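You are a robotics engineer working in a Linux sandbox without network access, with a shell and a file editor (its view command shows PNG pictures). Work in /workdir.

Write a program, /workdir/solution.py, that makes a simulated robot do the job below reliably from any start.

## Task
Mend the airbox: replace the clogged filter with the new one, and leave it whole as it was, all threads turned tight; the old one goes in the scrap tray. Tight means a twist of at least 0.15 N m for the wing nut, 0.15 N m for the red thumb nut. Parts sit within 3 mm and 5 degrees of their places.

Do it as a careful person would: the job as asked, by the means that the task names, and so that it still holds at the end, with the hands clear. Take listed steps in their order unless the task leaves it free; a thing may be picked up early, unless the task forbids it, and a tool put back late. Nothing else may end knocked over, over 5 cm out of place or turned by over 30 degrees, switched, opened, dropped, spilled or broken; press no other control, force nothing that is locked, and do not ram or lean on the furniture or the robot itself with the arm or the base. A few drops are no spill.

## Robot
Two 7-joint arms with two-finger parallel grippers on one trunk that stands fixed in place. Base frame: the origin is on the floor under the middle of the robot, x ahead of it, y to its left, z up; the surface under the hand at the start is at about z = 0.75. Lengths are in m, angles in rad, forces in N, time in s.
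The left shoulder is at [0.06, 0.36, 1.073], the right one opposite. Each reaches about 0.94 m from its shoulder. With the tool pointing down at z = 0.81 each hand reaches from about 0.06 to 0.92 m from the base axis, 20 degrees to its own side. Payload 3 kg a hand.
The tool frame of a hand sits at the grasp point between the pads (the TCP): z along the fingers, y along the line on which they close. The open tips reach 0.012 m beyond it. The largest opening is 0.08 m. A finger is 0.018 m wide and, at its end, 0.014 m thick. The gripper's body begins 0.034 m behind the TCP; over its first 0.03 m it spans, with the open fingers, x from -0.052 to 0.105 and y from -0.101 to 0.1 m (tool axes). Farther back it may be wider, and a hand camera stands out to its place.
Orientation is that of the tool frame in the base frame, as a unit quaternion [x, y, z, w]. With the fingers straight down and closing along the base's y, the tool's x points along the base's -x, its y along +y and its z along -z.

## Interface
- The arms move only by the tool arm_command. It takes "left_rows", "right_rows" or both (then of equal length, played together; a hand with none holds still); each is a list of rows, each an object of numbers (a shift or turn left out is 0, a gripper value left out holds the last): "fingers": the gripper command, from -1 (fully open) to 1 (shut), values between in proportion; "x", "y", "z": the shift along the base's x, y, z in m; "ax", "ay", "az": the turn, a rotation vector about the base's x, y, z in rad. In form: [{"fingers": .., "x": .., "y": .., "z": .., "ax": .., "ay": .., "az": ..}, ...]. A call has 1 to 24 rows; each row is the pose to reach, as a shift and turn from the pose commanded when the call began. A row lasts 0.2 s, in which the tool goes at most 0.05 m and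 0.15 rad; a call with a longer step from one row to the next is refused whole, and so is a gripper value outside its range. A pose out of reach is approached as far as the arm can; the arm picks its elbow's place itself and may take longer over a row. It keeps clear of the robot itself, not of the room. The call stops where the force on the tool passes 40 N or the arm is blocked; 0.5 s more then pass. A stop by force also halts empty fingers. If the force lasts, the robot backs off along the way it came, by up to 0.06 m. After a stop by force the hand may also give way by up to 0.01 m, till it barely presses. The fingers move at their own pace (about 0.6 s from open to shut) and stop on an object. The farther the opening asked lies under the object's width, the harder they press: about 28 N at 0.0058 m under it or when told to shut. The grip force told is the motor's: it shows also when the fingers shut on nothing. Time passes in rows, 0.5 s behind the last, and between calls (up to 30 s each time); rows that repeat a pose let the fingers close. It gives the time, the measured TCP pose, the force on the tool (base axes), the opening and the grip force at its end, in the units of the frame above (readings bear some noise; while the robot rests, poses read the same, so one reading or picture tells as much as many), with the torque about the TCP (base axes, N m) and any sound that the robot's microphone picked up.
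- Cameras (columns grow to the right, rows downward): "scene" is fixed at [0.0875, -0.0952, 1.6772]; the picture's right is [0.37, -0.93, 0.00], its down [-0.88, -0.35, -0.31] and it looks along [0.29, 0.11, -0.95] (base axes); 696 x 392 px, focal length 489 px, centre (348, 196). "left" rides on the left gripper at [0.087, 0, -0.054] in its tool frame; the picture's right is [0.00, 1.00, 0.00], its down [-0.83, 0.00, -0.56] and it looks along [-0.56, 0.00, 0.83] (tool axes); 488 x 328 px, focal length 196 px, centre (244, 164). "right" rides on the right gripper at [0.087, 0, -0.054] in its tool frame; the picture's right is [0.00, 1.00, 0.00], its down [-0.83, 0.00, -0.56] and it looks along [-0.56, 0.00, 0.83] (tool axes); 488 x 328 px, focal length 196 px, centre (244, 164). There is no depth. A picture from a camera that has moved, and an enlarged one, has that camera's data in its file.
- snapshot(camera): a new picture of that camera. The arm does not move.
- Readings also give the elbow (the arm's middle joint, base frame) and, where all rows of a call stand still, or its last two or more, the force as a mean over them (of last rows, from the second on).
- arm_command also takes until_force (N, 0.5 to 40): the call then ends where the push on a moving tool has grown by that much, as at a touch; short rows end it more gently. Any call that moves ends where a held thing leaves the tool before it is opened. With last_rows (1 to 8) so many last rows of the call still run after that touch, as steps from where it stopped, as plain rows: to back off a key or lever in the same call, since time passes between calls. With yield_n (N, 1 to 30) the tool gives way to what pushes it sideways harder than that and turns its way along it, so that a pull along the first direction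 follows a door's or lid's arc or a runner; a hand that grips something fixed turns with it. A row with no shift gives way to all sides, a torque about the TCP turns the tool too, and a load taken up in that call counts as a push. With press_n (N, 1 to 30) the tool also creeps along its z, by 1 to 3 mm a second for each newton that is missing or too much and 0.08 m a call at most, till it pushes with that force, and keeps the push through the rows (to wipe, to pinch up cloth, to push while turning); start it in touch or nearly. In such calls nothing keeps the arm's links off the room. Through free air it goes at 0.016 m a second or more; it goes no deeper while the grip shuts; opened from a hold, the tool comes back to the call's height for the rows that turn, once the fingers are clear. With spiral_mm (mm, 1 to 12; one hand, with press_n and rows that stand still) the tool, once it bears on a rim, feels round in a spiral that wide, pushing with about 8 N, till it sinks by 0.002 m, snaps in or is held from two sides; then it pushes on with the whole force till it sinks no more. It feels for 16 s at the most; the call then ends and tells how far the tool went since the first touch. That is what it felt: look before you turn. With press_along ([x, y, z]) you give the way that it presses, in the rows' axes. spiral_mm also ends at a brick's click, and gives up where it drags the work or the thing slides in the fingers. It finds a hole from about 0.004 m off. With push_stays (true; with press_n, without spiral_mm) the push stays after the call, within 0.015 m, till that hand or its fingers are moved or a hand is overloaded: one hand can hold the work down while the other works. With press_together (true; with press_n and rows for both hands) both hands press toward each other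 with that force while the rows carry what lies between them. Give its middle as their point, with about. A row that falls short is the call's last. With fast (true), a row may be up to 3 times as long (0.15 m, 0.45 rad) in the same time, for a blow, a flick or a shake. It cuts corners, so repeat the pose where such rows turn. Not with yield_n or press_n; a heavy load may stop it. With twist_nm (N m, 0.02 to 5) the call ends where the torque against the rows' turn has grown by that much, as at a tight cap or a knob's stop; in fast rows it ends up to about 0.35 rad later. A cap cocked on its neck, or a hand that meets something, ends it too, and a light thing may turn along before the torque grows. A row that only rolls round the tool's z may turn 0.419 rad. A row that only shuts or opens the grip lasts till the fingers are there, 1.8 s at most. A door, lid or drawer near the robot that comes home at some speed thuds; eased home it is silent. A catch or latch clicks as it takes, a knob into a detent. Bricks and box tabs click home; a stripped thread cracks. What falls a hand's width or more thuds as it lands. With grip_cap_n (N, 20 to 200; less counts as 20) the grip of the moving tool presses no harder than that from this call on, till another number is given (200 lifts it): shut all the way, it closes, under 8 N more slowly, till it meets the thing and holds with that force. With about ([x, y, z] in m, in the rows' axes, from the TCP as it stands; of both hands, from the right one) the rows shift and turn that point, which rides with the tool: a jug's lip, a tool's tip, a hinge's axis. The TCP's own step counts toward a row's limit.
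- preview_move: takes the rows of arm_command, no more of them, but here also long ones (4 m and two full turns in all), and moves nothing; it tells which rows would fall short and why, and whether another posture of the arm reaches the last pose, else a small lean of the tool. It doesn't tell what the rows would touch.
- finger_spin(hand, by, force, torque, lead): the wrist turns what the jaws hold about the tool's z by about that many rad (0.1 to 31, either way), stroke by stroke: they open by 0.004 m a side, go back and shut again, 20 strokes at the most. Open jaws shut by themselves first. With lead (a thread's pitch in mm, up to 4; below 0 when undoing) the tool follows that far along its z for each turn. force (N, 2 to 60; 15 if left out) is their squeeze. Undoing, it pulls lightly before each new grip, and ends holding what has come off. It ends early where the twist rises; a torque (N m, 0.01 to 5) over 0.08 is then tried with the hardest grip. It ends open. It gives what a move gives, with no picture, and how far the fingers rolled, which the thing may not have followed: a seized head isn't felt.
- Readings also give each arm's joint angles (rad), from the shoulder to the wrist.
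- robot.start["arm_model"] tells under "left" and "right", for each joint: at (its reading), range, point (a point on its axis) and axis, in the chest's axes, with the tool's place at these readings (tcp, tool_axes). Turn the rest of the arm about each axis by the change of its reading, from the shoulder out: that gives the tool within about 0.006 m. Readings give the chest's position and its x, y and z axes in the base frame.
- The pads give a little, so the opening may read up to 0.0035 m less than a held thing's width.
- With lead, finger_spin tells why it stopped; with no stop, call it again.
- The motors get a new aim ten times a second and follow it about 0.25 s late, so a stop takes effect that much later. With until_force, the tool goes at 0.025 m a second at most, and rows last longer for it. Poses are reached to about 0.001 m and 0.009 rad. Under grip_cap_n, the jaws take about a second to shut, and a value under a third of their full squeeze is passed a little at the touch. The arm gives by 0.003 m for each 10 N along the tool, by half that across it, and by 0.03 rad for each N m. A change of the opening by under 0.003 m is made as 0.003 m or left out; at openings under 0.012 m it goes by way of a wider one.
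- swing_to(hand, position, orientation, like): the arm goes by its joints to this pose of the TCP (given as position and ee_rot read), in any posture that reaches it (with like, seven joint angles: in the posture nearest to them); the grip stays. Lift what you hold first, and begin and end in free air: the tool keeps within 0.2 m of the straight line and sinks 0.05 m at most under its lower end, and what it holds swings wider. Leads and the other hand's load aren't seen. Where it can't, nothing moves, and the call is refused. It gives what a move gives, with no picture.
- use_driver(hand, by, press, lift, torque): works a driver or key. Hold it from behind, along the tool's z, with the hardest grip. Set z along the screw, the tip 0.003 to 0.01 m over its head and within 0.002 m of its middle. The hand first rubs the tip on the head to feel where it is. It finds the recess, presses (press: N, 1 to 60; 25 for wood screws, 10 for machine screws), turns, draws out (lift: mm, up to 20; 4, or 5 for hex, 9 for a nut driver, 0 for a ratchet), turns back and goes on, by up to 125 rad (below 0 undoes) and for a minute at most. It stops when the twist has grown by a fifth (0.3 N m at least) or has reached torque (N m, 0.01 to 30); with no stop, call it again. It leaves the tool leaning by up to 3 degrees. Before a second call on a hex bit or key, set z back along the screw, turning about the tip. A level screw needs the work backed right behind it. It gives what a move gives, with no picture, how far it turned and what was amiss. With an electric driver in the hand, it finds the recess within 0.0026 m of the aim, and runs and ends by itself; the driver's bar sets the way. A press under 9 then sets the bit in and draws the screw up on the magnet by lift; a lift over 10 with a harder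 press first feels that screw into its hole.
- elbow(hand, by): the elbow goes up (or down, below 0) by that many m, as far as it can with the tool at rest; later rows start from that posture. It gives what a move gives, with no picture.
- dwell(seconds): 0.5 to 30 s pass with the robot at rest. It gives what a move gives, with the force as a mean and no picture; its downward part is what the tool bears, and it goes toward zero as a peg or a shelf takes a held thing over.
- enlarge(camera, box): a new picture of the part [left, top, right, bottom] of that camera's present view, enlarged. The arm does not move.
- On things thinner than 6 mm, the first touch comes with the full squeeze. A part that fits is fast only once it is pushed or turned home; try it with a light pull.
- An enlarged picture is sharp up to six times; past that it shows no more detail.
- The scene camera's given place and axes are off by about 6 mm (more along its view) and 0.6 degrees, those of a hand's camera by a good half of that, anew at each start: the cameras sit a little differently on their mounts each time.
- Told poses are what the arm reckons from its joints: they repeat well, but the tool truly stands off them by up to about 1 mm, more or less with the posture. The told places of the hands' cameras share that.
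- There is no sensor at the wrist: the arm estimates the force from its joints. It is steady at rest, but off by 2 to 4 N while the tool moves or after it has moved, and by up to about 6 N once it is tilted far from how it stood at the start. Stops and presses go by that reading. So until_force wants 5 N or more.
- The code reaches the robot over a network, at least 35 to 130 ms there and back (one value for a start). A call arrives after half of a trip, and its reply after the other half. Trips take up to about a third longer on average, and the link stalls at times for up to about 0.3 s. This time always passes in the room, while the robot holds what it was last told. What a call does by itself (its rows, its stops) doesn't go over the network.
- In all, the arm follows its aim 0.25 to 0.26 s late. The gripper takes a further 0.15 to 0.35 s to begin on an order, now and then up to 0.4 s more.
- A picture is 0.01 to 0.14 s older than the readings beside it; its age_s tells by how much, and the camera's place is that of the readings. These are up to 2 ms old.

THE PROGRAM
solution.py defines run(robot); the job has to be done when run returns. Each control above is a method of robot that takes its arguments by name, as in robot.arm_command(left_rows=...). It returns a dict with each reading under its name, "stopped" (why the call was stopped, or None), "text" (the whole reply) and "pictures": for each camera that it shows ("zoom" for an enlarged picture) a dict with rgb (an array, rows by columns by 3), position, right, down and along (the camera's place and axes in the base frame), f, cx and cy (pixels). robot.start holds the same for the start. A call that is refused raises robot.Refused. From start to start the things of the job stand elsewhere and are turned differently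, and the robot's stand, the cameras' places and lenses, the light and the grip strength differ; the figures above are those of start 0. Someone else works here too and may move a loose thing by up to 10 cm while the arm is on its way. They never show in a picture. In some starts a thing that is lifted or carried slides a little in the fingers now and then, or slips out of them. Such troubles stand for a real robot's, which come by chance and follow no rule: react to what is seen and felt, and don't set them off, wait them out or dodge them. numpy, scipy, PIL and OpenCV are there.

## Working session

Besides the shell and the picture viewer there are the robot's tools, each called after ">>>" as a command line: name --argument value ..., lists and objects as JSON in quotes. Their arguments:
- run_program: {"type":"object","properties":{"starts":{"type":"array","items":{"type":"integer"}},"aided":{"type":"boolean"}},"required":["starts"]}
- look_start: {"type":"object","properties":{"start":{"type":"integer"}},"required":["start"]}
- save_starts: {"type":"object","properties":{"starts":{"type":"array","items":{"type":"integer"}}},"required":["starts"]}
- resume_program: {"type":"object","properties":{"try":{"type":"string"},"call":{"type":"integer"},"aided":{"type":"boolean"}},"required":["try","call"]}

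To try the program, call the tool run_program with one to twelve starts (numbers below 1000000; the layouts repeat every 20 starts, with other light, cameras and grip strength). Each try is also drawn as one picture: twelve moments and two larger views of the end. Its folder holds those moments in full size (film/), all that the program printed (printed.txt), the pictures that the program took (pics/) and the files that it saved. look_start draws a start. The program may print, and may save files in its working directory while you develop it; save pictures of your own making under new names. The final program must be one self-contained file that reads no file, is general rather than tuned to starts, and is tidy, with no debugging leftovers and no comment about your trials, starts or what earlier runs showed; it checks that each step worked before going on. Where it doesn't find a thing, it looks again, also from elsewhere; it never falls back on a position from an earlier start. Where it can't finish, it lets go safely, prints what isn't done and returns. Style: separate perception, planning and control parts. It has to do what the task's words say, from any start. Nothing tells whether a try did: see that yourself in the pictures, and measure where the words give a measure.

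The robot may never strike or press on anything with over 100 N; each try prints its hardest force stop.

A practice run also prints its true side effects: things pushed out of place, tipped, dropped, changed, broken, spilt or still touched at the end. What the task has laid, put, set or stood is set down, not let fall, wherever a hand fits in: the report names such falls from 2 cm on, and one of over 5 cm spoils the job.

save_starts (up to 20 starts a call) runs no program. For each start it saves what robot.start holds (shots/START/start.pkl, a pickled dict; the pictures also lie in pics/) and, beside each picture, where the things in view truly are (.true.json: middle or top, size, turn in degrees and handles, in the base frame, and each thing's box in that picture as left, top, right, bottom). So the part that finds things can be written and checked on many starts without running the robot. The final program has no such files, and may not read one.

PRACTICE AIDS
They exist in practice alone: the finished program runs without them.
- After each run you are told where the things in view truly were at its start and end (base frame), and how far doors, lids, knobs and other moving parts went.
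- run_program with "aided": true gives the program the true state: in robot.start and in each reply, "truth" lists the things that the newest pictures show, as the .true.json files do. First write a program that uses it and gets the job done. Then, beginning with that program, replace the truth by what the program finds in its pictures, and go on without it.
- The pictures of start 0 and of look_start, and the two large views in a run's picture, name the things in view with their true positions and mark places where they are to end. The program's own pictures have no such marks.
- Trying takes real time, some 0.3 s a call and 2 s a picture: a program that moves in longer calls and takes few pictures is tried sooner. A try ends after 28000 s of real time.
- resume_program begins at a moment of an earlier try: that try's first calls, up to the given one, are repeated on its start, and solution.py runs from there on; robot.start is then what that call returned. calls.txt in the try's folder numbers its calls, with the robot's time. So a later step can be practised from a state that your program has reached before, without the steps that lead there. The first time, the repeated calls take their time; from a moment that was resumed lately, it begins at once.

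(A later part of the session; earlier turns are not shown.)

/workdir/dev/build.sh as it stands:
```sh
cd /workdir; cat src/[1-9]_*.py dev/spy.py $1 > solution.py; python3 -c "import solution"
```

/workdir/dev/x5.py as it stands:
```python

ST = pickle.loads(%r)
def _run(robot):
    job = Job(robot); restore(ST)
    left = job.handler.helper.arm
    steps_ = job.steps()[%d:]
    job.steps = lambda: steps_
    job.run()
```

View /tmp/a.png

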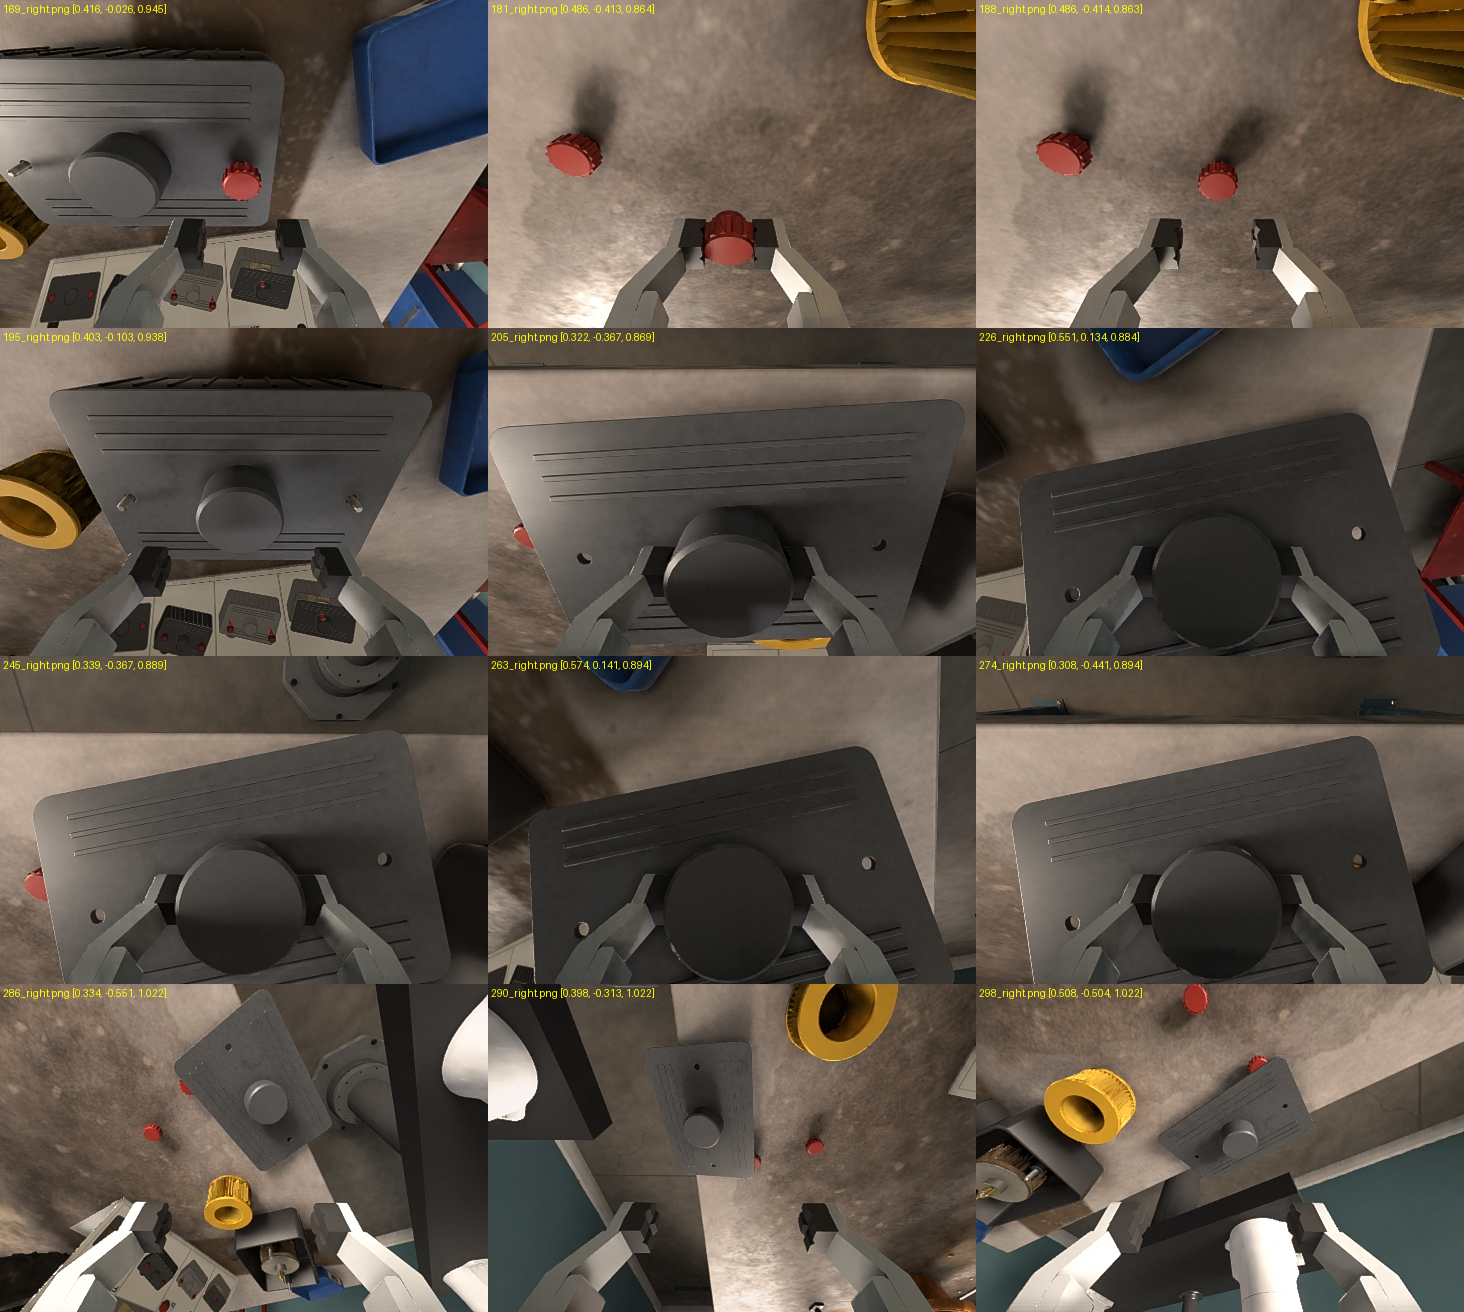

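```bash
cd /workdir && sed -n 1,436p src/3_perception.py
```

```text
# ----------------------------------------------------------------------------
# Perception
# ----------------------------------------------------------------------------


def ramp(values, low, high):
    return np.clip((values - low) / (high - low), 0, 1)


class View:
    """A picture with its camera, and the (model, pose) pairs that ride on the hand or stand about."""

    def __init__(self, picture, mount_error=None, riders=(), others=()):
        self.rgb = np.asarray(picture["rgb"])
        self.f, self.centre = picture["f"], np.array([picture["cx"], picture["cy"]]) - 0.5
        axes = np.array([picture["right"], picture["down"], picture["along"]], float).T
        self.told = Pose(picture["position"], Rotation.from_matrix(axes).as_matrix())
        self.pose = self.told * (mount_error or Pose())
        self.riders, self.blockers = list(riders), [*riders, *others]
        self.size = np.array(self.rgb.shape[1::-1])
        self.tone = cv2.GaussianBlur(np.log(self.rgb.astype(np.float32) + 30), (0, 0), 0.7)
        self._maps = {}

    def project(self, points):
        q = self.pose.local(points)
        return self.centre + self.f * q[..., :2] / np.maximum(q[..., 2:], 1e-3)

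    def shows(self, points, border=3):
        pixels = self.project(points)
        return ((pixels > border) & (pixels < self.size - 1 - border)).all(-1)

    def at_height(self, pixels, z):
        """Where the rays of these pixels meet the level z."""
        flat = (np.asarray(pixels, float) - self.centre) / self.f
        rays = np.concatenate([flat, np.ones_like(flat[..., :1])], -1) @ self.pose.R.T
        return self.pose.p + rays * (z - self.pose.p[2]) / np.minimum(rays[..., 2:], -1e-3)

    def scale(self, point):
        """Pixels to the metre at that point."""
        return self.f / max(self.pose.local(point)[2], 0.02)

    def normals(self, points, tangents):
        along = self.project(points + 1e-4 * tangents) - self.project(points)
        along /= np.linalg.norm(along, axis=-1, keepdims=True) + 1e-12
        return np.stack([-along[..., 1], along[..., 0]], -1)

    def sample(self, image, points):
        """The image's values where the points show; 0 outside the picture."""
        pixels = np.rint(self.project(points)).astype(int)
        u, v = pixels[..., 0], pixels[..., 1]
        inside = (u >= 0) & (u < self.size[0]) & (v >= 0) & (v < self.size[1])
        return image[v * inside, u * inside] * inside

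    def beside(self, things):
        """1 at the pixels that none of the (model, pose) pairs covers."""
        mask = np.ones(self.rgb.shape[:2], np.uint8)
        for model, pose in things:
            for solid in model.solids:
                pixels = np.clip(self.project(pose.apply(solid.hull)), -1e4, 1e4).astype(np.int32)
                cv2.fillConvexPoly(mask, cv2.convexHull(pixels), 0)
        return mask.astype(np.float32)

    def clear(self, but=None):
        """1 at the pixels that nothing on the hand covers."""
        riders = [(model, pose) for model, pose in self.riders if model is not but]
        key = ("clear", len(riders))
        if key not in self._maps:
            self._maps[key] = self.beside(riders)
        return self._maps[key]

    def tint(self, name):
        """Per pixel how much it has that colour (0 to 1)."""
        if name not in self._maps:
            r, g, b = np.log(cv2.GaussianBlur(self.rgb.astype(np.float32), (0, 0), 0.7) + 6).transpose(2, 0, 1)
            redness, yellowness = r - g, g - b
            self._maps[name] = {
                "red": ramp(redness - 0.4 * np.maximum(yellowness, 0), 0.22, 0.42),
                "yellow": ramp(yellowness - 0.5 * redness, 0.45, 0.7),
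                "brass": ramp(yellowness - redness, 0.18, 0.38),
                "blue": ramp(-redness - yellowness, 0.3, 0.6),
            }[name]
        return self._maps[name]

    def edge_field(self, blur):
        """Per pixel the doubled angle of the colour gradient, as a complex number: near 1 in size on clean edges."""
        blur = round(max(blur, 0.7) * 2) / 2
        if blur not in self._maps:
            tone = cv2.GaussianBlur(self.tone, (0, 0), max(0.5, 0.4 * blur))
            gx, gy = (cv2.Scharr(tone, cv2.CV_32F, *d) / 32 for d in ((1, 0), (0, 1)))
            power = (gx * gx + gy * gy).sum(2)
            floor = 6 * np.percentile(power, 40) + 1e-6
            real, imaginary, power = (cv2.GaussianBlur(image, (0, 0), blur) for image in
                                      ((gx * gx - gy * gy).sum(2), 2 * (gx * gy).sum(2), power))
            self._maps[blur] = ((real + 1j * imaginary) / (power + floor)).astype(np.complex64)
        return self._maps[blur]

    def agreement(self, points, tangents, blur=1.0, shifts=np.zeros((1, 3))):
        """For each shift and edge point how well the picture shows such an edge there (-1 to 1)."""
        n = self.normals(points, tangents)
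        field = self.sample(self.edge_field(blur), points + shifts[:, None])
        return (field * (n[:, 0] - 1j * n[:, 1]) ** 2).real

    def nearest_edges(self, pixels, normals, reach):
        """Along each normal, the offset of the likeliest edge (pixels) and a weight for it."""
        offsets = np.arange(-np.ceil(2 * reach) - 1, np.ceil(2 * reach) + 1.1, 0.5)
        side = np.stack([normals[:, 1], -normals[:, 0]], -1)
        profile = 0
        for k in (-1.5, 0, 1.5):
            at = (pixels + k * side)[:, None] + offsets[:, None] * normals[:, None]
            at = at.astype(np.float32)
            profile = profile + cv2.remap(self.tone, at[..., 0], at[..., 1], cv2.INTER_CUBIC,
                                          borderMode=cv2.BORDER_REPLICATE) / 3
        slope = np.linalg.norm(profile[:, 2:] - profile[:, :-2], axis=2)
        before, here, after = slope[:, :-2], slope[:, 1:-1], slope[:, 2:]
        offsets = offsets[2:-2]
        strength = here / (here + 0.06)
        merit = ((here >= before) & (here > after)) * strength * np.exp(-0.5 * (offsets / reach) ** 2)
        k, rows = merit.argmax(1), np.arange(len(pixels))
        a, b, c = before[rows, k], here[rows, k], after[rows, k]
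        fine = np.clip(0.25 * (a - c) / np.minimum(a - 2 * b + c, -1e-9), -0.25, 0.25)
        return offsets[k] + fine, strength[rows, k] ** 2 * (merit[rows, k] > 0)


ALL_WAYS = np.eye(6)
ON_A_LEVEL = ALL_WAYS[[0, 1, 5]]
ON_A_LEVEL_ROUND = ALL_WAYS[[0, 1]]


def solve_edges(place, count, reaches):
    """Fit parameters so that model edges lie on picture edges.

    place(x) gives a list of (view, points, tangents); reaches are the search widths in metres.
    """
    x = np.zeros(count)
    for reach in reaches:
        targets = []
        for view, points, tangents in place(x):
            pixels, normals = view.project(points), view.normals(points, tangents)
            width = max(reach * view.scale(points.mean(0)), 1.0)
            offsets, weights = view.nearest_edges(pixels, normals, width)
            targets.append((pixels + offsets[:, None] * normals, normals, weights, width))

        def misses(x):
            return np.concatenate([((view.project(points) - goal) * normals).sum(1) / width
                                   for (view, points, _), (goal, normals, _, width) in zip(place(x), targets)])

        weights = np.concatenate([t[2] for t in targets])
        miss = misses(x)
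        slopes = np.array([(misses(x + 1e-5 * e) - miss) / 1e-5 for e in np.eye(count)]).T
        step = np.zeros(count)
        for softness in (1.0, 0.6, 0.4, 0.4):
            w = weights / (1 + ((miss + slopes @ step) / softness) ** 2) ** 2
            normal = slopes.T @ (w[:, None] * slopes)
            step = -np.linalg.solve(normal + 1e-4 * np.diag(np.diag(normal)) + 30 * np.eye(count),
                                    slopes.T @ (w * miss))
        x = x + step
    return x


def likeness(model, pose, views, shifts=np.zeros((1, 3)), slack=0.0, most=400):
    """How well the views show the model at the pose moved by each shift: about 0 by chance, 1 at best."""
    edges = paint = shown = expected = 0
    for view in views:
        points, tangents = model.seen_edges(pose, view) if len(shifts) == 1 else model.facing_edges(pose, view.pose.p)
        every = len(points) // most + 1
        points, tangents = pose.apply(points[::every]), tangents[::every] @ pose.R.T
        mask = view.clear(model)
        clear = view.sample(mask, points + shifts[:, None]) if len(shifts) > 1 else np.ones((1, len(points)))
        marks = view.agreement(points, tangents, max(1.0, slack * view.scale(pose.p)), shifts)
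        edges, shown, expected = edges + (marks * clear).sum(1), shown + clear.sum(1), expected + len(points)
        if model.tint:
            spots = pose.apply(model.paint) + shifts[:, None]
            share = view.sample(view.tint(model.tint) * mask, spots).sum(1) / (view.sample(mask, spots).sum(1) + 0.5)
            paint = paint + share * clear.sum(1)
    count = np.maximum(shown, 0.5 * expected) + 5
    return (edges + paint) / (2 * count) if model.tint else edges / count


def spill(model, pose, view):
    """How much of the band round the model's outline has its colour too, where nothing else accounts for that."""
    corners = np.clip(view.project(pose.apply(model.hull)), -1e4, 1e4).astype(np.int32)
    outside = cv2.fillConvexPoly(np.ones(view.rgb.shape[:2], np.uint8), cv2.convexHull(corners), 0)
    distance = cv2.distanceTransform(outside, cv2.DIST_L2, 3) / view.scale(pose.p)
    coloured = [b for b in view.blockers if b[0].tint and b[0] is not model]
    band = (distance > 0.0015) & (distance < 0.005) & (view.beside(coloured) > 0)
    return float((view.tint(model.tint) * band).sum() / (band.sum() + 1))


def refine(model, pose, views, ways, reach=0.002):
    """Move the pose in the given ways (rows: shift, turn) onto the edges that the views show."""
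    for reaches in (reach * np.array([1, 1, 0.6, 0.6]), np.minimum(0.6 * reach, [0.0007, 0.0005, 0.0004, 0.0003, 0.0003])):
        seen = [(view, *model.seen_edges(pose, view)) for view in views]
        seen = [s for s in seen if len(s[1]) >= 8]
        if not seen:
            break

        def shifted(x, start=pose):
            return start.moved(*np.split(x @ ways, 2))

        def place(x):
            at = shifted(x)
            return [(view, at.apply(points), tangents @ at.R.T) for view, points, tangents in seen]

        pose = shifted(solve_edges(place, len(ways), reaches))
    return pose


def grid(span, step, first, second):
    """Shifts that fill a square in the plane of two axes."""
    ticks = np.arange(-span, span + step / 2, step)
    return (ticks[:, None, None] * np.asarray(first) + ticks[:, None] * np.asarray(second)).reshape(-1, 3)


def no_handicap(pose):
    return 0.0


def best_match(model, views, guesses, shifts, step, ways, keep, handicap=no_handicap):
    """Try every shift of every guess and refine the best few; a handicap of 1 rules a pose out.

    Gives the best pose and its score.
    """
    found = []
    for pose in guesses:
        scores = likeness(model, pose, views, shifts, 0.6 * step, most=90)
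        found += [(scores[k], pose.moved(shifts[k])) for k in np.argsort(-scores)[:8]]
    starts = []
    for _, pose in sorted(found, key=lambda f: -f[0]):
        if len(starts) < keep and all(np.abs(pose.apply(model.hull) - other.apply(model.hull)).max() > 2.5 * step
                                      for other in starts) and handicap(pose) < 1:
            starts.append(pose)
    found = []
    for start in starts:
        pose = refine(model, start, views, ways, step)
        spilt = np.mean([spill(model, pose, view) for view in views]) if model.tint else 0.0
        found.append((pose, float(likeness(model, pose, views)[0] - handicap(pose) - min(0.6 * spilt, 0.12))))
    return max(found, key=lambda f: f[1], default=(guesses[0], 0.0))


def tiled(views, guesses, span, step):
    """Guesses and shifts that cover the level square round each guess, in tiles over which the model looks alike."""
    distance = min(np.linalg.norm(view.pose.p - guesses[0].p) for view in views)
    tiles = int(np.ceil(span / (0.2 * distance)))
    middles = (2 * np.arange(tiles) + 1 - tiles) * span / tiles
    return ([guess.moved((x, y, 0)) for x, y, guess in product(middles, middles, guesses)],
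            grid(span / tiles, step, (1, 0, 0), (0, 1, 0)))


def search(model, views, guess, span, swing=np.pi, step=None, keep=4, handicap=no_handicap):
    """Find the model on the level of the guess, within span of it and turned by swing at most."""
    step = step or max(model.radius / 25, 2 / max(view.scale(guess.p) for view in views), span / 40)
    angles = [0.0]
    if model.symmetry:
        swing = min(swing, model.symmetry / 2)
        angles = np.linspace(-swing, swing, 2 * int(np.ceil(swing * model.radius / step / 1.5)) + 1)
    guesses, shifts = tiled(views, [guess.moved(spin=(0, 0, angle)) for angle in angles], span, step)
    return best_match(model, views, guesses, shifts, step, ON_A_LEVEL if model.symmetry else ON_A_LEVEL_ROUND, keep, handicap)


def search_lying(model, views, guesses, span, heights, step, allowed):
    """Find the model lying like one of the guesses, within span of it and at one of the heights over it."""
    def ruled_out(pose):
        """A flat thing that no view faces is not told from any straight edge."""
        eyes = pose.local([view.pose.p for view in views])
        edge_on = model.height < model.radius / 2 and (np.abs(eyes[:, 2]) < 0.3 * np.linalg.norm(eyes, axis=1)).all()
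        return float(edge_on or not allowed(pose))

    guesses, shifts = tiled(views, guesses, span, step)
    shifts = np.vstack([shifts + height * UP for height in heights])
    rough = best_match(model, views, guesses, shifts, step, ALL_WAYS, 12, ruled_out)
    polished = best_match(model, views, rough[:1], np.zeros((1, 3)), 2 * step, ALL_WAYS, 1, ruled_out)
    return polished if polished[1] > rough[1] + 0.02 else rough


def search_in_hand(model, views, tool, hold, rolls, span=0.006):
    """Find how the model lies between the fingers, having slid or swung from the hold (its pose in the tool frame)."""
    x, y, z = tool.R.T
    still = np.zeros(3)
    ways = [np.r_[axis, still] for axis in (x, y, z)] + [np.r_[still, z]] * bool(model.symmetry)
    step = max(model.radius / 80, 0.0004, span / 20)

    def crosswise(pose):
        return 0.09 * min(abs(tool.local(pose.p)[0] - hold.p[0]) / span, 1)

    def match(pitches, ways):
        guesses = [tool * Pose(R=turn((0, pitch, 0))) * hold * Pose(R=turn((0, 0, roll)))
                   for pitch in pitches for roll in rolls]
        return best_match(model, views, guesses, grid(span, step, x, z), step, np.array(ways), 5, crosswise)

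    slid, swung = match([0], ways), match(np.linspace(-0.21, 0.21, 7), ways + [np.r_[still, y]])
    return swung if swung[1] > slid[1] + 0.04 else slid


def search_on_stud(model, views, seat, swing):
    """Find a nut anywhere on the length of its stud."""
    shifts = np.vstack([grid(0.003, 0.0006, (1, 0, 0), (0, 1, 0)) + (0, 0, z) for z in np.arange(-0.001, 0.009, 0.001)])
    angles = np.linspace(-swing, swing, 2 * int(swing / 0.07) + 1) if model.symmetry else [0]
    ways = ALL_WAYS[[0, 1, 2, 5] if model.symmetry else [0, 1, 2]]
    return best_match(model, views, [seat.moved(spin=(0, 0, a)) for a in angles], shifts, 0.0006, ways, 5)


def blobs(view, tint, z, smallest, largest, known=()):
    """Places on the level z of the patches of that colour whose area (square metres) is within the bounds.

    Patches on those of the known (model, pose) pairs that may show the same colour do not count.
    """
    mask, alike = np.ones(view.rgb.shape[:2], np.float32), ("brass", "yellow", "red") if tint == "brass" else (tint,)
    for model, pose in sorted(known, key=lambda k: k[1].p[2]):
        mask[view.beside([(model, pose)]) == 0] = model.tint not in alike
    mask = view.clear() * cv2.erode(mask, np.ones((5, 5)))
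    count, _, stats, middles = cv2.connectedComponentsWithStats((view.tint(tint) * mask > 0.5).astype(np.uint8))
    places = [(view.at_height(middles[k], z), stats[k, cv2.CC_STAT_AREA]) for k in range(1, count)]
    places.sort(key=lambda p: -p[1])
    return [place for place, area in places if smallest < area / view.scale(place) ** 2 < largest]


def crossing(eyes, marks):
    """The point nearest to the lines from the eyes through the marks, and by how much the lines miss it."""
    ways = [(mark - eye) / np.linalg.norm(mark - eye) for eye, mark in zip(eyes, marks)]
    across = [np.eye(3) - np.outer(way, way) for way in ways]
    point = np.linalg.pinv(sum(across)) @ sum(a @ eye for a, eye in zip(across, eyes))
    return point, max(np.linalg.norm(a @ (point - eye)) for a, eye in zip(across, eyes))


def find_coloured(model, views, z):
    """The best match of a coloured thing that stands on the level z, anywhere in the views."""
    area = np.pi * model.radius ** 2
    places = [p for view in views for p in blobs(view, model.tint, z + 0.8 * model.height, 0.15 * area, 3 * area)[:4]]
    found = [search(model, views, Pose((*p[:2], z)), 0.6 * model.radius, keep=1) for p in places if p[0] < 0.8]
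    return max(found, key=lambda f: f[1], default=(None, 0.0))


def find_closed_box(cover, views):
    """The cover on the box, by its two red nuts. Gives its pose and likeness."""
    found = []
    for view in views:
        nuts = blobs(view, "red", BENCH + RIM + 0.018, 0.0002, 0.0012)[:8]
        for a, b in product(nuts, nuts):
            if abs(np.linalg.norm(a - b) - 2 * STUD_Y) < 0.015 and a[1] > b[1]:
                guess = Pose.level(*(a + b)[:2] / 2, BENCH + RIM, np.arctan2(b[0] - a[0], a[1] - b[1]))
                pose = refine(cover, guess, [view], ON_A_LEVEL, 0.005)
                found.append((pose, float(likeness(cover, pose, [view], slack=0.003)[0])))
    return max(found, key=lambda f: f[1], default=(None, 0.0))


def find_bench_corner(views, box, tray):
    """The bench's front left corner, from the edges where its light top ends: before the box and left of the tray.

    Gives its pose and the weaker edge's contrast.
    """
    def contrast(points, inward):
        total = 0
        for view in views:
            tone = view.tone.mean(2)
            inner, outer = points + 0.005 * inward, points - 0.005 * inward
            shown = view.sample(view.clear(), inner) * view.sample(view.clear(), outer)
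            total = total + (np.clip(view.sample(tone, inner) - view.sample(tone, outer), 0, 0.3) * shown).mean(1)
        return total / 0.3 / len(views)

    found = []
    for yaw in np.arange(-0.2, 0.201, 0.02):
        frame = Pose.level(box.p[0], box.p[1], BENCH, yaw)
        fronts = np.arange(-0.35, -0.06, 0.002)
        lefts = max(frame.local(tray.p)[1], 0.05) + np.arange(0.04, 0.35, 0.002)
        front = contrast(frame.apply([[(x, y, 0) for y in np.arange(-0.45, 0.25, 0.01)] for x in fronts]), frame.R[:, 0])
        x0 = fronts[front.argmax()]
        left = contrast(frame.apply([[(x0 + x, y, 0) for x in np.arange(0, 0.25, 0.01)] for y in lefts]), -frame.R[:, 1])
        found.append((frame * Pose((x0, lefts[left.argmax()], 0)), front.max(), left.max()))
    pose, front, left = max(found, key=lambda f: 2 * f[1] + f[2])
    return pose, float(min(front, left))


def fit_mount(views, model, pose, error):
    """Fit the hand camera's error on its mount and the model's pose together."""
    for reaches in ([0.006, 0.005, 0.004, 0.003, 0.002], [0.0015, 0.001, 0.0007], [0.0005, 0.0004, 0.0003, 0.0003]):
        for view in views:
            view.pose = view.told * error
        chosen = [view for view in views if view.scale(pose.p) * reaches[0] < 15]
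        seen = [(view, *model.seen_edges(pose, view)) for view in chosen]
        seen = [s for s in seen if len(s[1]) >= 8]
        if not seen:
            break

        def changed(x, error=error, pose=pose):
            return error.moved(x[:3], x[3:6]), pose.moved((x[6], x[7], 0), (0, 0, x[8]))

        def place(x):
            mount, at = changed(x)
            for view in views:
                view.pose = view.told * mount
            return [(view, at.apply(points), tangents @ at.R.T) for view, points, tangents in seen]

        x = solve_edges(place, 9, reaches)
        place(x)
        error, pose = changed(x)
    return error, pose


def calibrate(ahead, reverse, others, model, pose):
    """Find the hand camera's true place on its mount from views of one thing.

    The reverse views are taken half a turn of the hand from those ahead, which doubles the sideways error.
    Gives the mount's error, the thing's pose and the least likeness among the views.
    """
    def slid(shift):
        """Camera and thing shifted together on the level, which looks the same in the views ahead."""
        return error.moved(ahead[-1].told.R.T @ shift), pose.moved(shift)

    error, pose = fit_mount(ahead, model, pose, Pose())
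    error, pose = slid(ahead[-1].told.R @ error.p * (-1, -1, 0))
    for view in reverse:
        view.pose = view.told * error
    error, pose = slid((search(model, reverse, pose, 0.028, 0.03, 0.001)[0].p - pose.p) / 2)
    views = ahead + reverse + others
    error, pose = fit_mount(views, model, pose, error)
    return error, pose, min(float(likeness(model, pose, [view])[0]) for view in views)


class Camera:
    """A hand camera, with what has been learnt about its place on the mount."""

    def __init__(self, robot, name):
        self.robot, self.name, self.error = robot, name, Pose()

    def view(self, riders, others):
        return View(self.robot.snapshot(camera=self.name)["pictures"][self.name], self.error, riders, others)

    def close_up(self, view, point, radius):
        """An enlarged picture of the ball of that radius, while the hand still stands as for the view."""
        half = view.size / view.size[1] * np.clip(radius * view.scale(point), view.size[1] / 12, view.size[1] / 2)
        middle = np.clip(view.project(point) + 0.5, half, view.size - half)
        box = np.rint(np.r_[middle - half, middle + half]).astype(int).tolist()
        picture = self.robot.enlarge(camera=self.name, box=box)["pictures"]["zoom"]
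        return View(picture, self.error, view.riders, view.blockers[len(view.riders):])
```

```bash
cd /workdir && sed -n 175,265p src/5_control.py; cat dev/spy.py | head -90; cat dev/rec.py dev/st.py dev/ed.py
```

```text
class Pilot:
    """Moves the working hand clear of all that is known, and watches over what it holds."""

    def __init__(self, arm, world):
        self.arm, self.world, self.knocks = arm, world, 0
        self.widths = None  # the openings between which the fingers stand while they hold the part

    def grips(self):
        return self.widths[0] < self.arm.opening < self.widths[1]

    def seize(self, part, widths):
        """Close the fingers on the part. True if they come to stand between those openings; else they open again."""
        arm, before, self.widths = self.arm, self.arm.opening, widths
        arm.grip(part.width + 0.009 if part.spread else 0.0)
        if self.grips() and not arm.stopped:
            return True
        arm.grip(before)
        return False

    def checked(self, went):
        """Pass on how a move ended, unless the held part is gone."""
        part = self.world.held
        if part and not (self.grips() and (part.spread or self.arm.squeeze > 10)):
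            self.arm.wait(1.5)
            if not self.grips():
                print(f"The {part.name} has slipped out of the fingers.")
                raise Slipped
        return went

    def follow(self, way):
        """Go from place to place, in short legs between which the elbow is kept up."""
        arm = self.arm
        for corner in way:
            if np.linalg.norm(corner[:3] - arm.aim.p) < 0.01 and abs(corner[3] - arm.aim_yaw) > 0.5 and not arm.place[4]:
                if not self.checked(arm.roll(corner[3])):
                    return False
            start = arm.place
            leg = 0.08 if max(abs(start[4]), abs(corner[4])) > 0.15 else 0.36
            length = max(np.linalg.norm((corner - start)[:3]), np.abs(corner - start)[3:].sum() / 4.5)
            for share in steps(0, 1, leg / length) if length > 0.0005 else ():
                if not self.checked(arm.move(start + share * (corner - start), step=0.03)):
                    return False
                arm.keep_elbow_up()
                arm.trust_readings()
        return True

    def try_travel(self, goal):
        """Go to the place over or round all that is known. False if there is no way."""
        arm, world, goal = self.arm, self.world, np.array(goal, float)
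        if (np.abs(goal - arm.place) < (0.012, 0.012, 0.012, 0.1, 0.1)).all() and self.follow([goal]):
            return True
        for margin in (0.015, 0.03, 0.05):
            way = route(world, world.obstacles(), hand_balls(arm.opening, world.held, world.hold), arm.place, goal, margin)
            if way is None:
                return False
            if self.follow(way):
                return True
            if "limit" in (arm.stopped or ""):
                self.recoil()
        return False

    def recoil(self):
        """Rise from something that the hand has run into; give up if that happens again and again."""
        self.knocks += 1
        self.checked(self.arm.rise(0.05, until_force=15))
        if self.knocks > 3:
            raise Failure("the hand keeps running into something that it has not seen")

    def start_afresh(self):
        """Go up into free air and straighten the arm there."""
        for escape in ((0, 0, 0.04), (0.04, 0, 0.02), None):
            if self.try_travel(free_air(self.world)) or not escape:
                break
            self.checked(self.arm.move(self.arm.place + (*escape, 0, 0), 0.015, until_force=15))
        if self.arm.pose.p[2] > BENCH + 0.2:
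            self.arm.straighten()
            note("straightened", self.arm.joints)

    def travel_to_any(self, goals):
        """Go to the first of the places to which there is a way. Gives its number."""
        for afresh in (False, True):
            if afresh:
                self.start_afresh()
            for k, goal in enumerate(goals):
                if self.try_travel(goal):
                    return k
        raise Blocked

    def travel(self, goal):
        self.travel_to_any([goal])



# ---- dev only ----
import pickle, traceback, time
np.set_printoptions(precision=2, suppress=True, linewidth=200)
class Spy:
    def __init__(s, robot):
        s.r = robot; s.start = robot.start; s.Refused = robot.Refused; s.n = 0; s.truth = robot.start.get('truth') or []; s.f = open('log.txt', 'w'); s.t = 0; s.T = {}
    def log(s, *a): print(*a, file=s.f, flush=True)
    def __getattr__(s, name):
        def call(**kw):
            s.n += 1
            r = getattr(s.r, name)(**kw)
            for p in (r.get('pictures') or {}).values(): p['tag'] = s.n
            if 'truth' in r and name == 'snapshot':
                s.truth = r['truth']; stale(s)
                for t in s.truth:
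                    if 'centre' in t and any(k in t['name'] for k in ('tray', 'leaflet', 'filter housing')):
                        o = s.T.get(t['name'])
                        if o and np.abs(np.subtract(o['centre'], t['centre'])).max() > 0.008: s.log('   MOVED', s.n, t['name'], o['centre'], o['yaw'], t['centre'], t['yaw'])
                        s.T[t['name']] = t
            if 'right_position' in r:
                s.t = r['t']; o = {k: v for k, v in kw.items() if not k.endswith('rows')}
                g = lambda k: r[('left_' if 'left_rows' in kw or kw.get('hand') == 'left' else 'right_') + k]
                s.log(f"  c{s.n} t{r['t']:.0f} n{len(kw.get('right_rows', []))} {o or ''} p{g('position')} y{Pose(R=Rotation.from_quat(g('ee_rot')).as_matrix()).yaw:.2f} F{g('contact_force')} Mz{g('moment')[2]} w{g('grip_width')} g{g('grip_force')} q{g('joint angles')[1]:.1f},{g('joint angles')[2]:.1f}", short(r['stopped']), r.get('heard') or '')
            return r
        return call
STALE = set(); LOST = [None]
def stale(s):
    w = JOB.world
    for th in w.parts + [w.tray, w.housing]:
        if th.pose is None: continue
        t = truth_of(th, th.pose.p)
        if t and ('thumb' not in th.name or sum('thumb' in x['name'] for x in s.truth) == 2):
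            d = np.linalg.norm(np.array(t['centre'][:2]) - th.pose.p[:2]); key = (th.name, round(t['centre'][0], 2), round(t['centre'][1], 2))
            if d > 0.022 and not (th.pose.p[2] == BENCH and th is LOST[0]) and key not in STALE: STALE.add(key); s.log(f'STALE c{s.n}', th.name, th.pose.p[:2], '->', t['centre'], t['yaw'], t['tilt'])
STATES = {}
def checkpoint(k):
    w = JOB.world; pk = lambda p: p and (p.p.tolist(), p.R.tolist())
    STATES[k] = dict(n=SPY.n, t=SPY.t, things={t.name: pk(t.pose) for t in w.parts + [w.housing, w.tray, w.leaflet]}, corner=pk(w.corner), inside=[p.name for p in w.inside],
                     error=pk(JOB.camera.error), aim=pk(JOB.arm.aim), aim_yaw=float(JOB.arm.aim_yaw))
    pickle.dump(STATES, open('states.pkl', 'wb'))
def restore(st):
    w = JOB.world; T = {t.name: t for t in w.parts + [w.housing, w.tray, w.leaflet]}; un = lambda p: p and Pose(*p)
    for n, p in st['things'].items(): T[n].pose = un(p)
    w.corner, w.inside, JOB.camera.error, JOB.arm.aim, JOB.arm.aim_yaw = un(st['corner']), [T[n] for n in st['inside']], un(st['error']), un(st['aim']), st['aim_yaw']
def short(t):
    import re
    return 'STOP ' + re.sub(r'stopped in |\(right hand\)|the | on tool', '', t)[:60] if t else ''
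SPY = None; REC = []
KEY = {'cover': 'cover', 'housing': 'filter housing', 'scrap tray': 'scrap tray'}
def truth_of(thing, near):
    key = KEY.get(thing.name, 'thumb' if 'thumb' in thing.name else thing.name)
    c = [t for t in SPY.truth if key in t['name'] and 'centre' in t]
    return min(c, key=lambda t: np.linalg.norm(np.array(t['centre'])[:2] - near[:2]), default=None)
def note(what, *a, peek=False):
    out = []; thing = None
    if what == 'STEP': checkpoint(a[0])
    if what == "SLIPPED": LOST[0] = a[0]
    if what == "grip": LOST[0] = None
    for x in a:
        if isinstance(x, Thing): thing = x; out.append(x.name)
        elif isinstance(x, Pose) and thing is not None and x is a[1]:
            t = truth_of(thing, x.p); mid = x.apply((0.014 * (thing.name == "housing"), 0, (thing.model.height if thing.name != "housing" else .09) / 2))
            out.append(f"at{np.round(x.p, 4).tolist()} yaw{np.degrees(x.yaw):.1f}" + (f" err{(mid - t['centre']) * 1000} tyaw{t['yaw'] + 90} tilt{t['tilt']}" if t else ''))
        elif isinstance(x, Pose): out.append(f"p{x.p * 1000} r{np.degrees(turn_vector(x.R @ DOWN))}")
        elif isinstance(x, float): out.append(f"{x:.4f}")
        else: out.append(str(x))
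    if peek and SPY.start.get('truth') is not None:
        SPY.snapshot(camera='right'); t = truth_of(thing, JOB.arm.pose.p); h = truth_of(JOB.world.housing, JOB.arm.pose.p)
        out.append(f"T{t and (t['centre'], t['yaw'], t['tilt'])} H{h and (h['centre'][:2], h['yaw'])}")
    SPY.log(f"{what} c{SPY.n}", *out)
_vi = View.__init__
def _view_init(self, picture, *a, **k):
    _vi(self, picture, *a, **k)
    if 'tag' in picture:
        names = {id(t.model): t.name for t in JOB.world.parts + [JOB.world.housing, JOB.world.tray, JOB.world.leaflet]}
        pk = lambda L: [(names.get(id(m), 'fingers'), p.p, p.R) for m, p in L]
        REC.append(dict(tag=picture['tag'], err=(JOB.camera.error.p, JOB.camera.error.R), opening=JOB.arm.opening, riders=pk(self.riders), others=pk(self.blockers[len(self.riders):]), truth=SPY.truth))
View.__init__ = _view_init
_ji = Job.__init__
def _job_init(self, robot):
    global JOB
    JOB = self; _ji(self, robot); self.arm, self.camera = self.handler.arm, self.handler.eyes.camera
Job.__init__ = _job_init
_run = run
def run(robot):
    global SPY
    SPY = Spy(robot); t0 = time.process_time()
    try: _run(SPY)
from bundle import *; import pickle,re
W=World(); THINGS={t.name:t for t in W.parts+[W.housing,W.tray,W.leaflet]}
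class Run:
    def __init__(s,d):
        s.d=d if d.startswith('runs') else glob.glob('runs/'+d)[0]; s.R={r['tag']:r for r in pickle.load(open(s.d+'/views.pkl','rb'))}; s.log=open(s.d+'/log.txt').read().splitlines()
        fs=sorted([f for f in glob.glob(s.d+'/pics/*.png') if '/000_' not in f],key=lambda f:int(f.split('/')[-1].split('_')[0])); s.F={}; k=0
        for t,r in sorted(s.R.items()):
            p=(Pose(*r['riders'][0][1:])*MOUNT).p
            while np.linalg.norm(np.array(json.load(open(fs[k][:-4]+'.json'))['position'])-p)>0.003: k+=1
            s.F[t]=fs[k]; k+=1
    def view(s,tag):
        r=s.R[tag]; f=s.F[tag]
        un=lambda L:[(fingers_model(r['opening']) if n=='fingers' else THINGS[n].model,Pose(p,R)) for n,p,R in L]
        v=View(load(f),Pose(*r['err']),un(r['riders']),un(r['others'])); v.tool=v.riders[0][1]; v.rec=r; v.zoom='zoom' in f; v.tag=tag; return v
    def group(s,tag):
        "full view and zooms up to tag"
        t=tag
        while t not in s.R or 'zoom' in s.F[t]: t-=1
        return [s.view(k) for k in range(t,tag+1) if k in s.R]
    def notes(s,what,name):
        return [int(l.split()[1][1:]) for l in s.log if l.startswith(what+' ') and name in l]
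def truth_pose(v,thing,near):
    key={'cover':'cover','housing':'filter housing'}.get(thing.name,'thumb' if 'thumb' in thing.name else thing.name)
    t=min([t for t in v.rec['truth'] if key in t['name'] and 'centre' in t],key=lambda t:np.linalg.norm(np.array(t['centre'])[:2]-near[:2]))
    p=Pose.level(*t['centre'],np.radians(t['yaw']+90)); h=.09 if thing.name=='housing' else thing.model.height
    return p*Pose((-0.014*(thing.name=='housing'),0,-h/2))
import sys,pickle,time,glob
exec(''.join(open(f).read() for f in sorted(glob.glob('/workdir/src/[1-9]_*.py'))))
np.set_printoptions(precision=3, suppress=True, linewidth=200)
def state(run,k=None):
    S=pickle.load(open(f'runs/{run}/states.pkl','rb')); st=S[max(S) if k is None else k]; w=World()
    T={t.name:t for t in w.parts+[w.housing,w.tray,w.leaflet]}; un=lambda p:p and Pose(*p)
    for n,p in st['things'].items(): T[n].pose=un(p)
    w.corner,w.inside=un(st['corner']),[T[n] for n in st['inside']]; return w
import os; os.chdir('/workdir')
G,M,V,P,C,J=['src/'+f for f in ('1_geometry.py','2_models.py','3_perception.py','4_planning.py','5_control.py','6_job.py')]
def sub(path, old, new, count=1):
    s = open(path).read()
    assert old in s, (path, old[:60])
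    open(path, 'w').write(s.replace(old, new, count))
def block(path, start, end, new):
    s = open(path).read(); a = s.index(start); b = s.index(end, a + 1)
    open(path, 'w').write(s[:a] + new + s[b:])
```

```bash
cd /workdir && for d in runs/0{23,35,40,56,62}_start*; do awk -v d=$(basename $d) '/^STEP/{step=$3} /^SLIPPED/{sl=1} /^STALE/{ if(!sl) print d, "step", step, $0; sl=0} /^grip/{sl=0}' $d/log.txt; done | cut -c1-150 | grep -v "^056" | head -50; cat dev/res.py; cat dev/drop.py | head -40; tail -8 dev/spy.py
```

```text
023_start32 step 10 STALE c342 wing nut [ 0.41 -0.47] -> [0.451, -0.54, 0.758] 135.0 0
023_start33 step 9 STALE c281 end plate [0.66 0.08] -> [0.723, 0.094, 0.757] -119.0 0
023_start39 step 13 STALE c633 right thumb nut [ 0.46 -0.26] -> [0.379, -0.236, 0.833] -105.0 0
023_start39 step 13 STALE c633 cover [ 0.46 -0.18] -> [0.42, -0.166, 0.836] -121.0 0
023_start39 step 13 STALE c633 new filter [ 0.46 -0.18] -> [0.42, -0.167, 0.783] -43.0 0
023_start39 step 13 STALE c633 housing [ 0.46 -0.18] -> [0.432, -0.174, 0.795] -121.0 0
023_start39 step 13 STALE c641 right thumb nut [ 0.46 -0.26] -> [0.324, -0.181, 0.833] -133.0 0
023_start39 step 13 STALE c641 cover [ 0.46 -0.18] -> [0.393, -0.139, 0.836] -149.0 0
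023_start39 step 13 STALE c641 new filter [ 0.46 -0.18] -> [0.393, -0.14, 0.783] -71.0 0
023_start39 step 13 STALE c641 housing [ 0.46 -0.18] -> [0.4, -0.152, 0.795] -149.0 0
035_start89 step 8 STALE c326 end plate [ 0.45 -0.22] -> [0.367, -0.212, 0.757] -2.0 0
035_start89 step 8 STALE c329 end plate [ 0.45 -0.22] -> [0.356, -0.212, 0.757] -2.0 0
035_start90 step 12 STALE c613 left thumb nut [0.5  0.22] -> [0.582, 0.209, 0.759] 111.0 0
035_start91 step 8 STALE c353 end plate [ 0.42 -0.37] -> [0.429, -0.427, 0.757] -90.0 0
035_start91 step 8 STALE c358 end plate [ 0.42 -0.37] -> [0.432, -0.46, 0.757] -90.0 0
035_start93 step 8 STALE c363 end plate [0.62 0.05] -> [0.61, -0.036, 0.757] -89.0 0
035_start95 step 11 STALE c626 housing [ 0.5 -0.1] -> [0.526, -0.107, 0.795] -107.0 0
035_start95 step 11 STALE c629 cover [ 0.5 -0.1] -> [0.525, -0.109, 0.836] -118.0 0
035_start95 step 11 STALE c629 new filter [ 0.5 -0.1] -> [0.525, -0.108, 0.783] -165.0 0
035_start95 step 11 STALE c629 housing [ 0.5 -0.1] -> [0.538, -0.115, 0.795] -118.0 0
035_start97 step 11 STALE c597 housing [0.39 0.02] -> [0.411, 0.018, 0.795] -101.0 0
035_start97 step 11 STALE c600 cover [0.39 0.02] -> [0.413, 0.016, 0.836] -114.0 0
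035_start97 step 11 STALE c600 new filter [0.39 0.02] -> [0.413, 0.016, 0.783] 169.0 0
035_start97 step 11 STALE c600 housing [0.39 0.02] -> [0.426, 0.011, 0.795] -114.0 0
040_start102 step 7 STALE c306 new filter [ 0.51 -0.42] -> [0.556, -0.408, 0.779] -100.0 0
040_start102 step 12 STALE c737 right thumb nut [ 0.47 -0.18] -> [0.446, -0.181, 0.833] 117.0 0
040_start104 step 10 STALE c470 cover [ 0.51 -0.4 ] -> [0.583, -0.418, 0.766] -15.0 0
040_start104 step 10 STALE c473 cover [ 0.51 -0.4 ] -> [0.592, -0.42, 0.766] -15.0 0
040_start105 step 5 STALE c248 cover [ 0.53 -0.37] -> [0.617, -0.416, 0.766] -30.0 0
040_start110 step 11 STALE c592 housing [ 0.36 -0.01] -> [0.381, -0.015, 0.795] -105.0 0
040_start111 step 12 STALE c743 right thumb nut [ 0.47 -0.02] -> [0.439, -0.021, 0.833] 148.0 0
062_start141 step 6 STALE c385 new filter [ 0.39 -0.29] -> [0.302, -0.335, 0.779] -45.0 0
062_start142 step 12 STALE c830 left thumb nut [0.58 0.07] -> [0.539, 0.046, 0.759] 140.0 0
062_start143 step 5 STALE c253 right thumb nut [0.24 0.22] -> [0.298, 0.196, 0.759] 113.0 0
062_start147 step 6 STALE c619 housing [ 0.43 -0.01] -> [0.442, 0.244, 0.977] 129.0 140
062_start147 step 6 STALE c659 wing nut [0.39 0.29] -> [0.473, 0.264, 0.76] -136.0 90
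062_start149 step 7 STALE c289 new filter [ 0.37 -0.31] -> [0.344, -0.23, 0.779] 12.0 0
062_start151 step 5 STALE c291 left thumb nut [ 0.53 -0.32] -> [0.514, -0.251, 0.759] -153.0 0
062_start151 step 11 STALE c673 left thumb nut [ 0.53 -0.32] -> [0.557, -0.396, 0.759] -131.0 0
# build a solution that goes on from STEP k of a run: python3 dev/res.py 035_start90 12 [extra]
import sys,pickle,os
st=pickle.load(open(f'runs/{sys.argv[1]}/states.pkl','rb'))[int(sys.argv[2])]
open('/tmp/res.py','w').write(open('dev/x5.py').read()%(pickle.dumps(st),int(sys.argv[2])))
os.system('sh dev/build.sh "/tmp/res.py '+' '.join(sys.argv[3:])+'"'); print('call',st['n'])

# ---- dev only: open the fingers now and then while carrying
DROP = dict(p=0.3, most=4, n=0, left=None, rng=None, only=None)
_take = World.take
def _take2(self, part, hold):
    if DROP['rng'] is None: DROP['rng'] = np.random.default_rng(int(abs(self.housing.pose.p[0]) * 1e6))
    rng = DROP['rng']; p = DROP['p'] * (0.3 if JOB.handler.in_doubt else 1) * (not part.spread) * (1.5 if part is self.wing_nut else 1)
    if DROP['only'] and DROP['only'] not in part.name: p = 0
    DROP['left'] = None
    if DROP['n'] < DROP['most'] and rng.random() < p: DROP['left'] = int(rng.integers(2, 16) if rng.random() < 0.7 else rng.integers(16, 30))
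    _take(self, part, hold)
World.take = _take2
_command = Arm.command
def _command2(self, rows, goal, goal_yaw, **o):
    w = JOB.world
    if w.held and DROP['left'] is not None and not o and 'fingers' not in rows[0]:
        if DROP['left'] < len(rows):
            k, DROP['left'] = DROP['left'], None; DROP['n'] += 1; f = finger_command(self.opening + 0.005)
            rows = [dict(r, fingers=f) if i >= k - 2 else r for i, r in enumerate(rows + [rows[-1]] * 2)][:min(k + 2, 24)]
            SPY.log('INJECT', w.held.name, (self.aim.p + [rows[k].get(a, 0) for a in 'xyz']).round(3).tolist(), 'over box' * w.over_box(self.aim.p + [rows[k].get(a, 0) for a in 'xyz']))
            _command(self, rows, goal, goal_yaw); self.aim, self.aim_yaw = self.pose, self.yaw; self.grip(0.0); return False
        DROP['left'] -= len(rows)
    return _command(self, rows, goal, goal_yaw, **o)
Arm.command = _command2

_run = run
def run(robot):
    global SPY
    SPY = Spy(robot); t0 = time.process_time()
    try: _run(SPY)
    except Exception:
        SPY.log(traceback.format_exc()); print(traceback.format_exc()[-300:])
    pickle.dump(REC, open('views.pkl', 'wb')); print(f'cpu {time.process_time() - t0:.0f}')
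```

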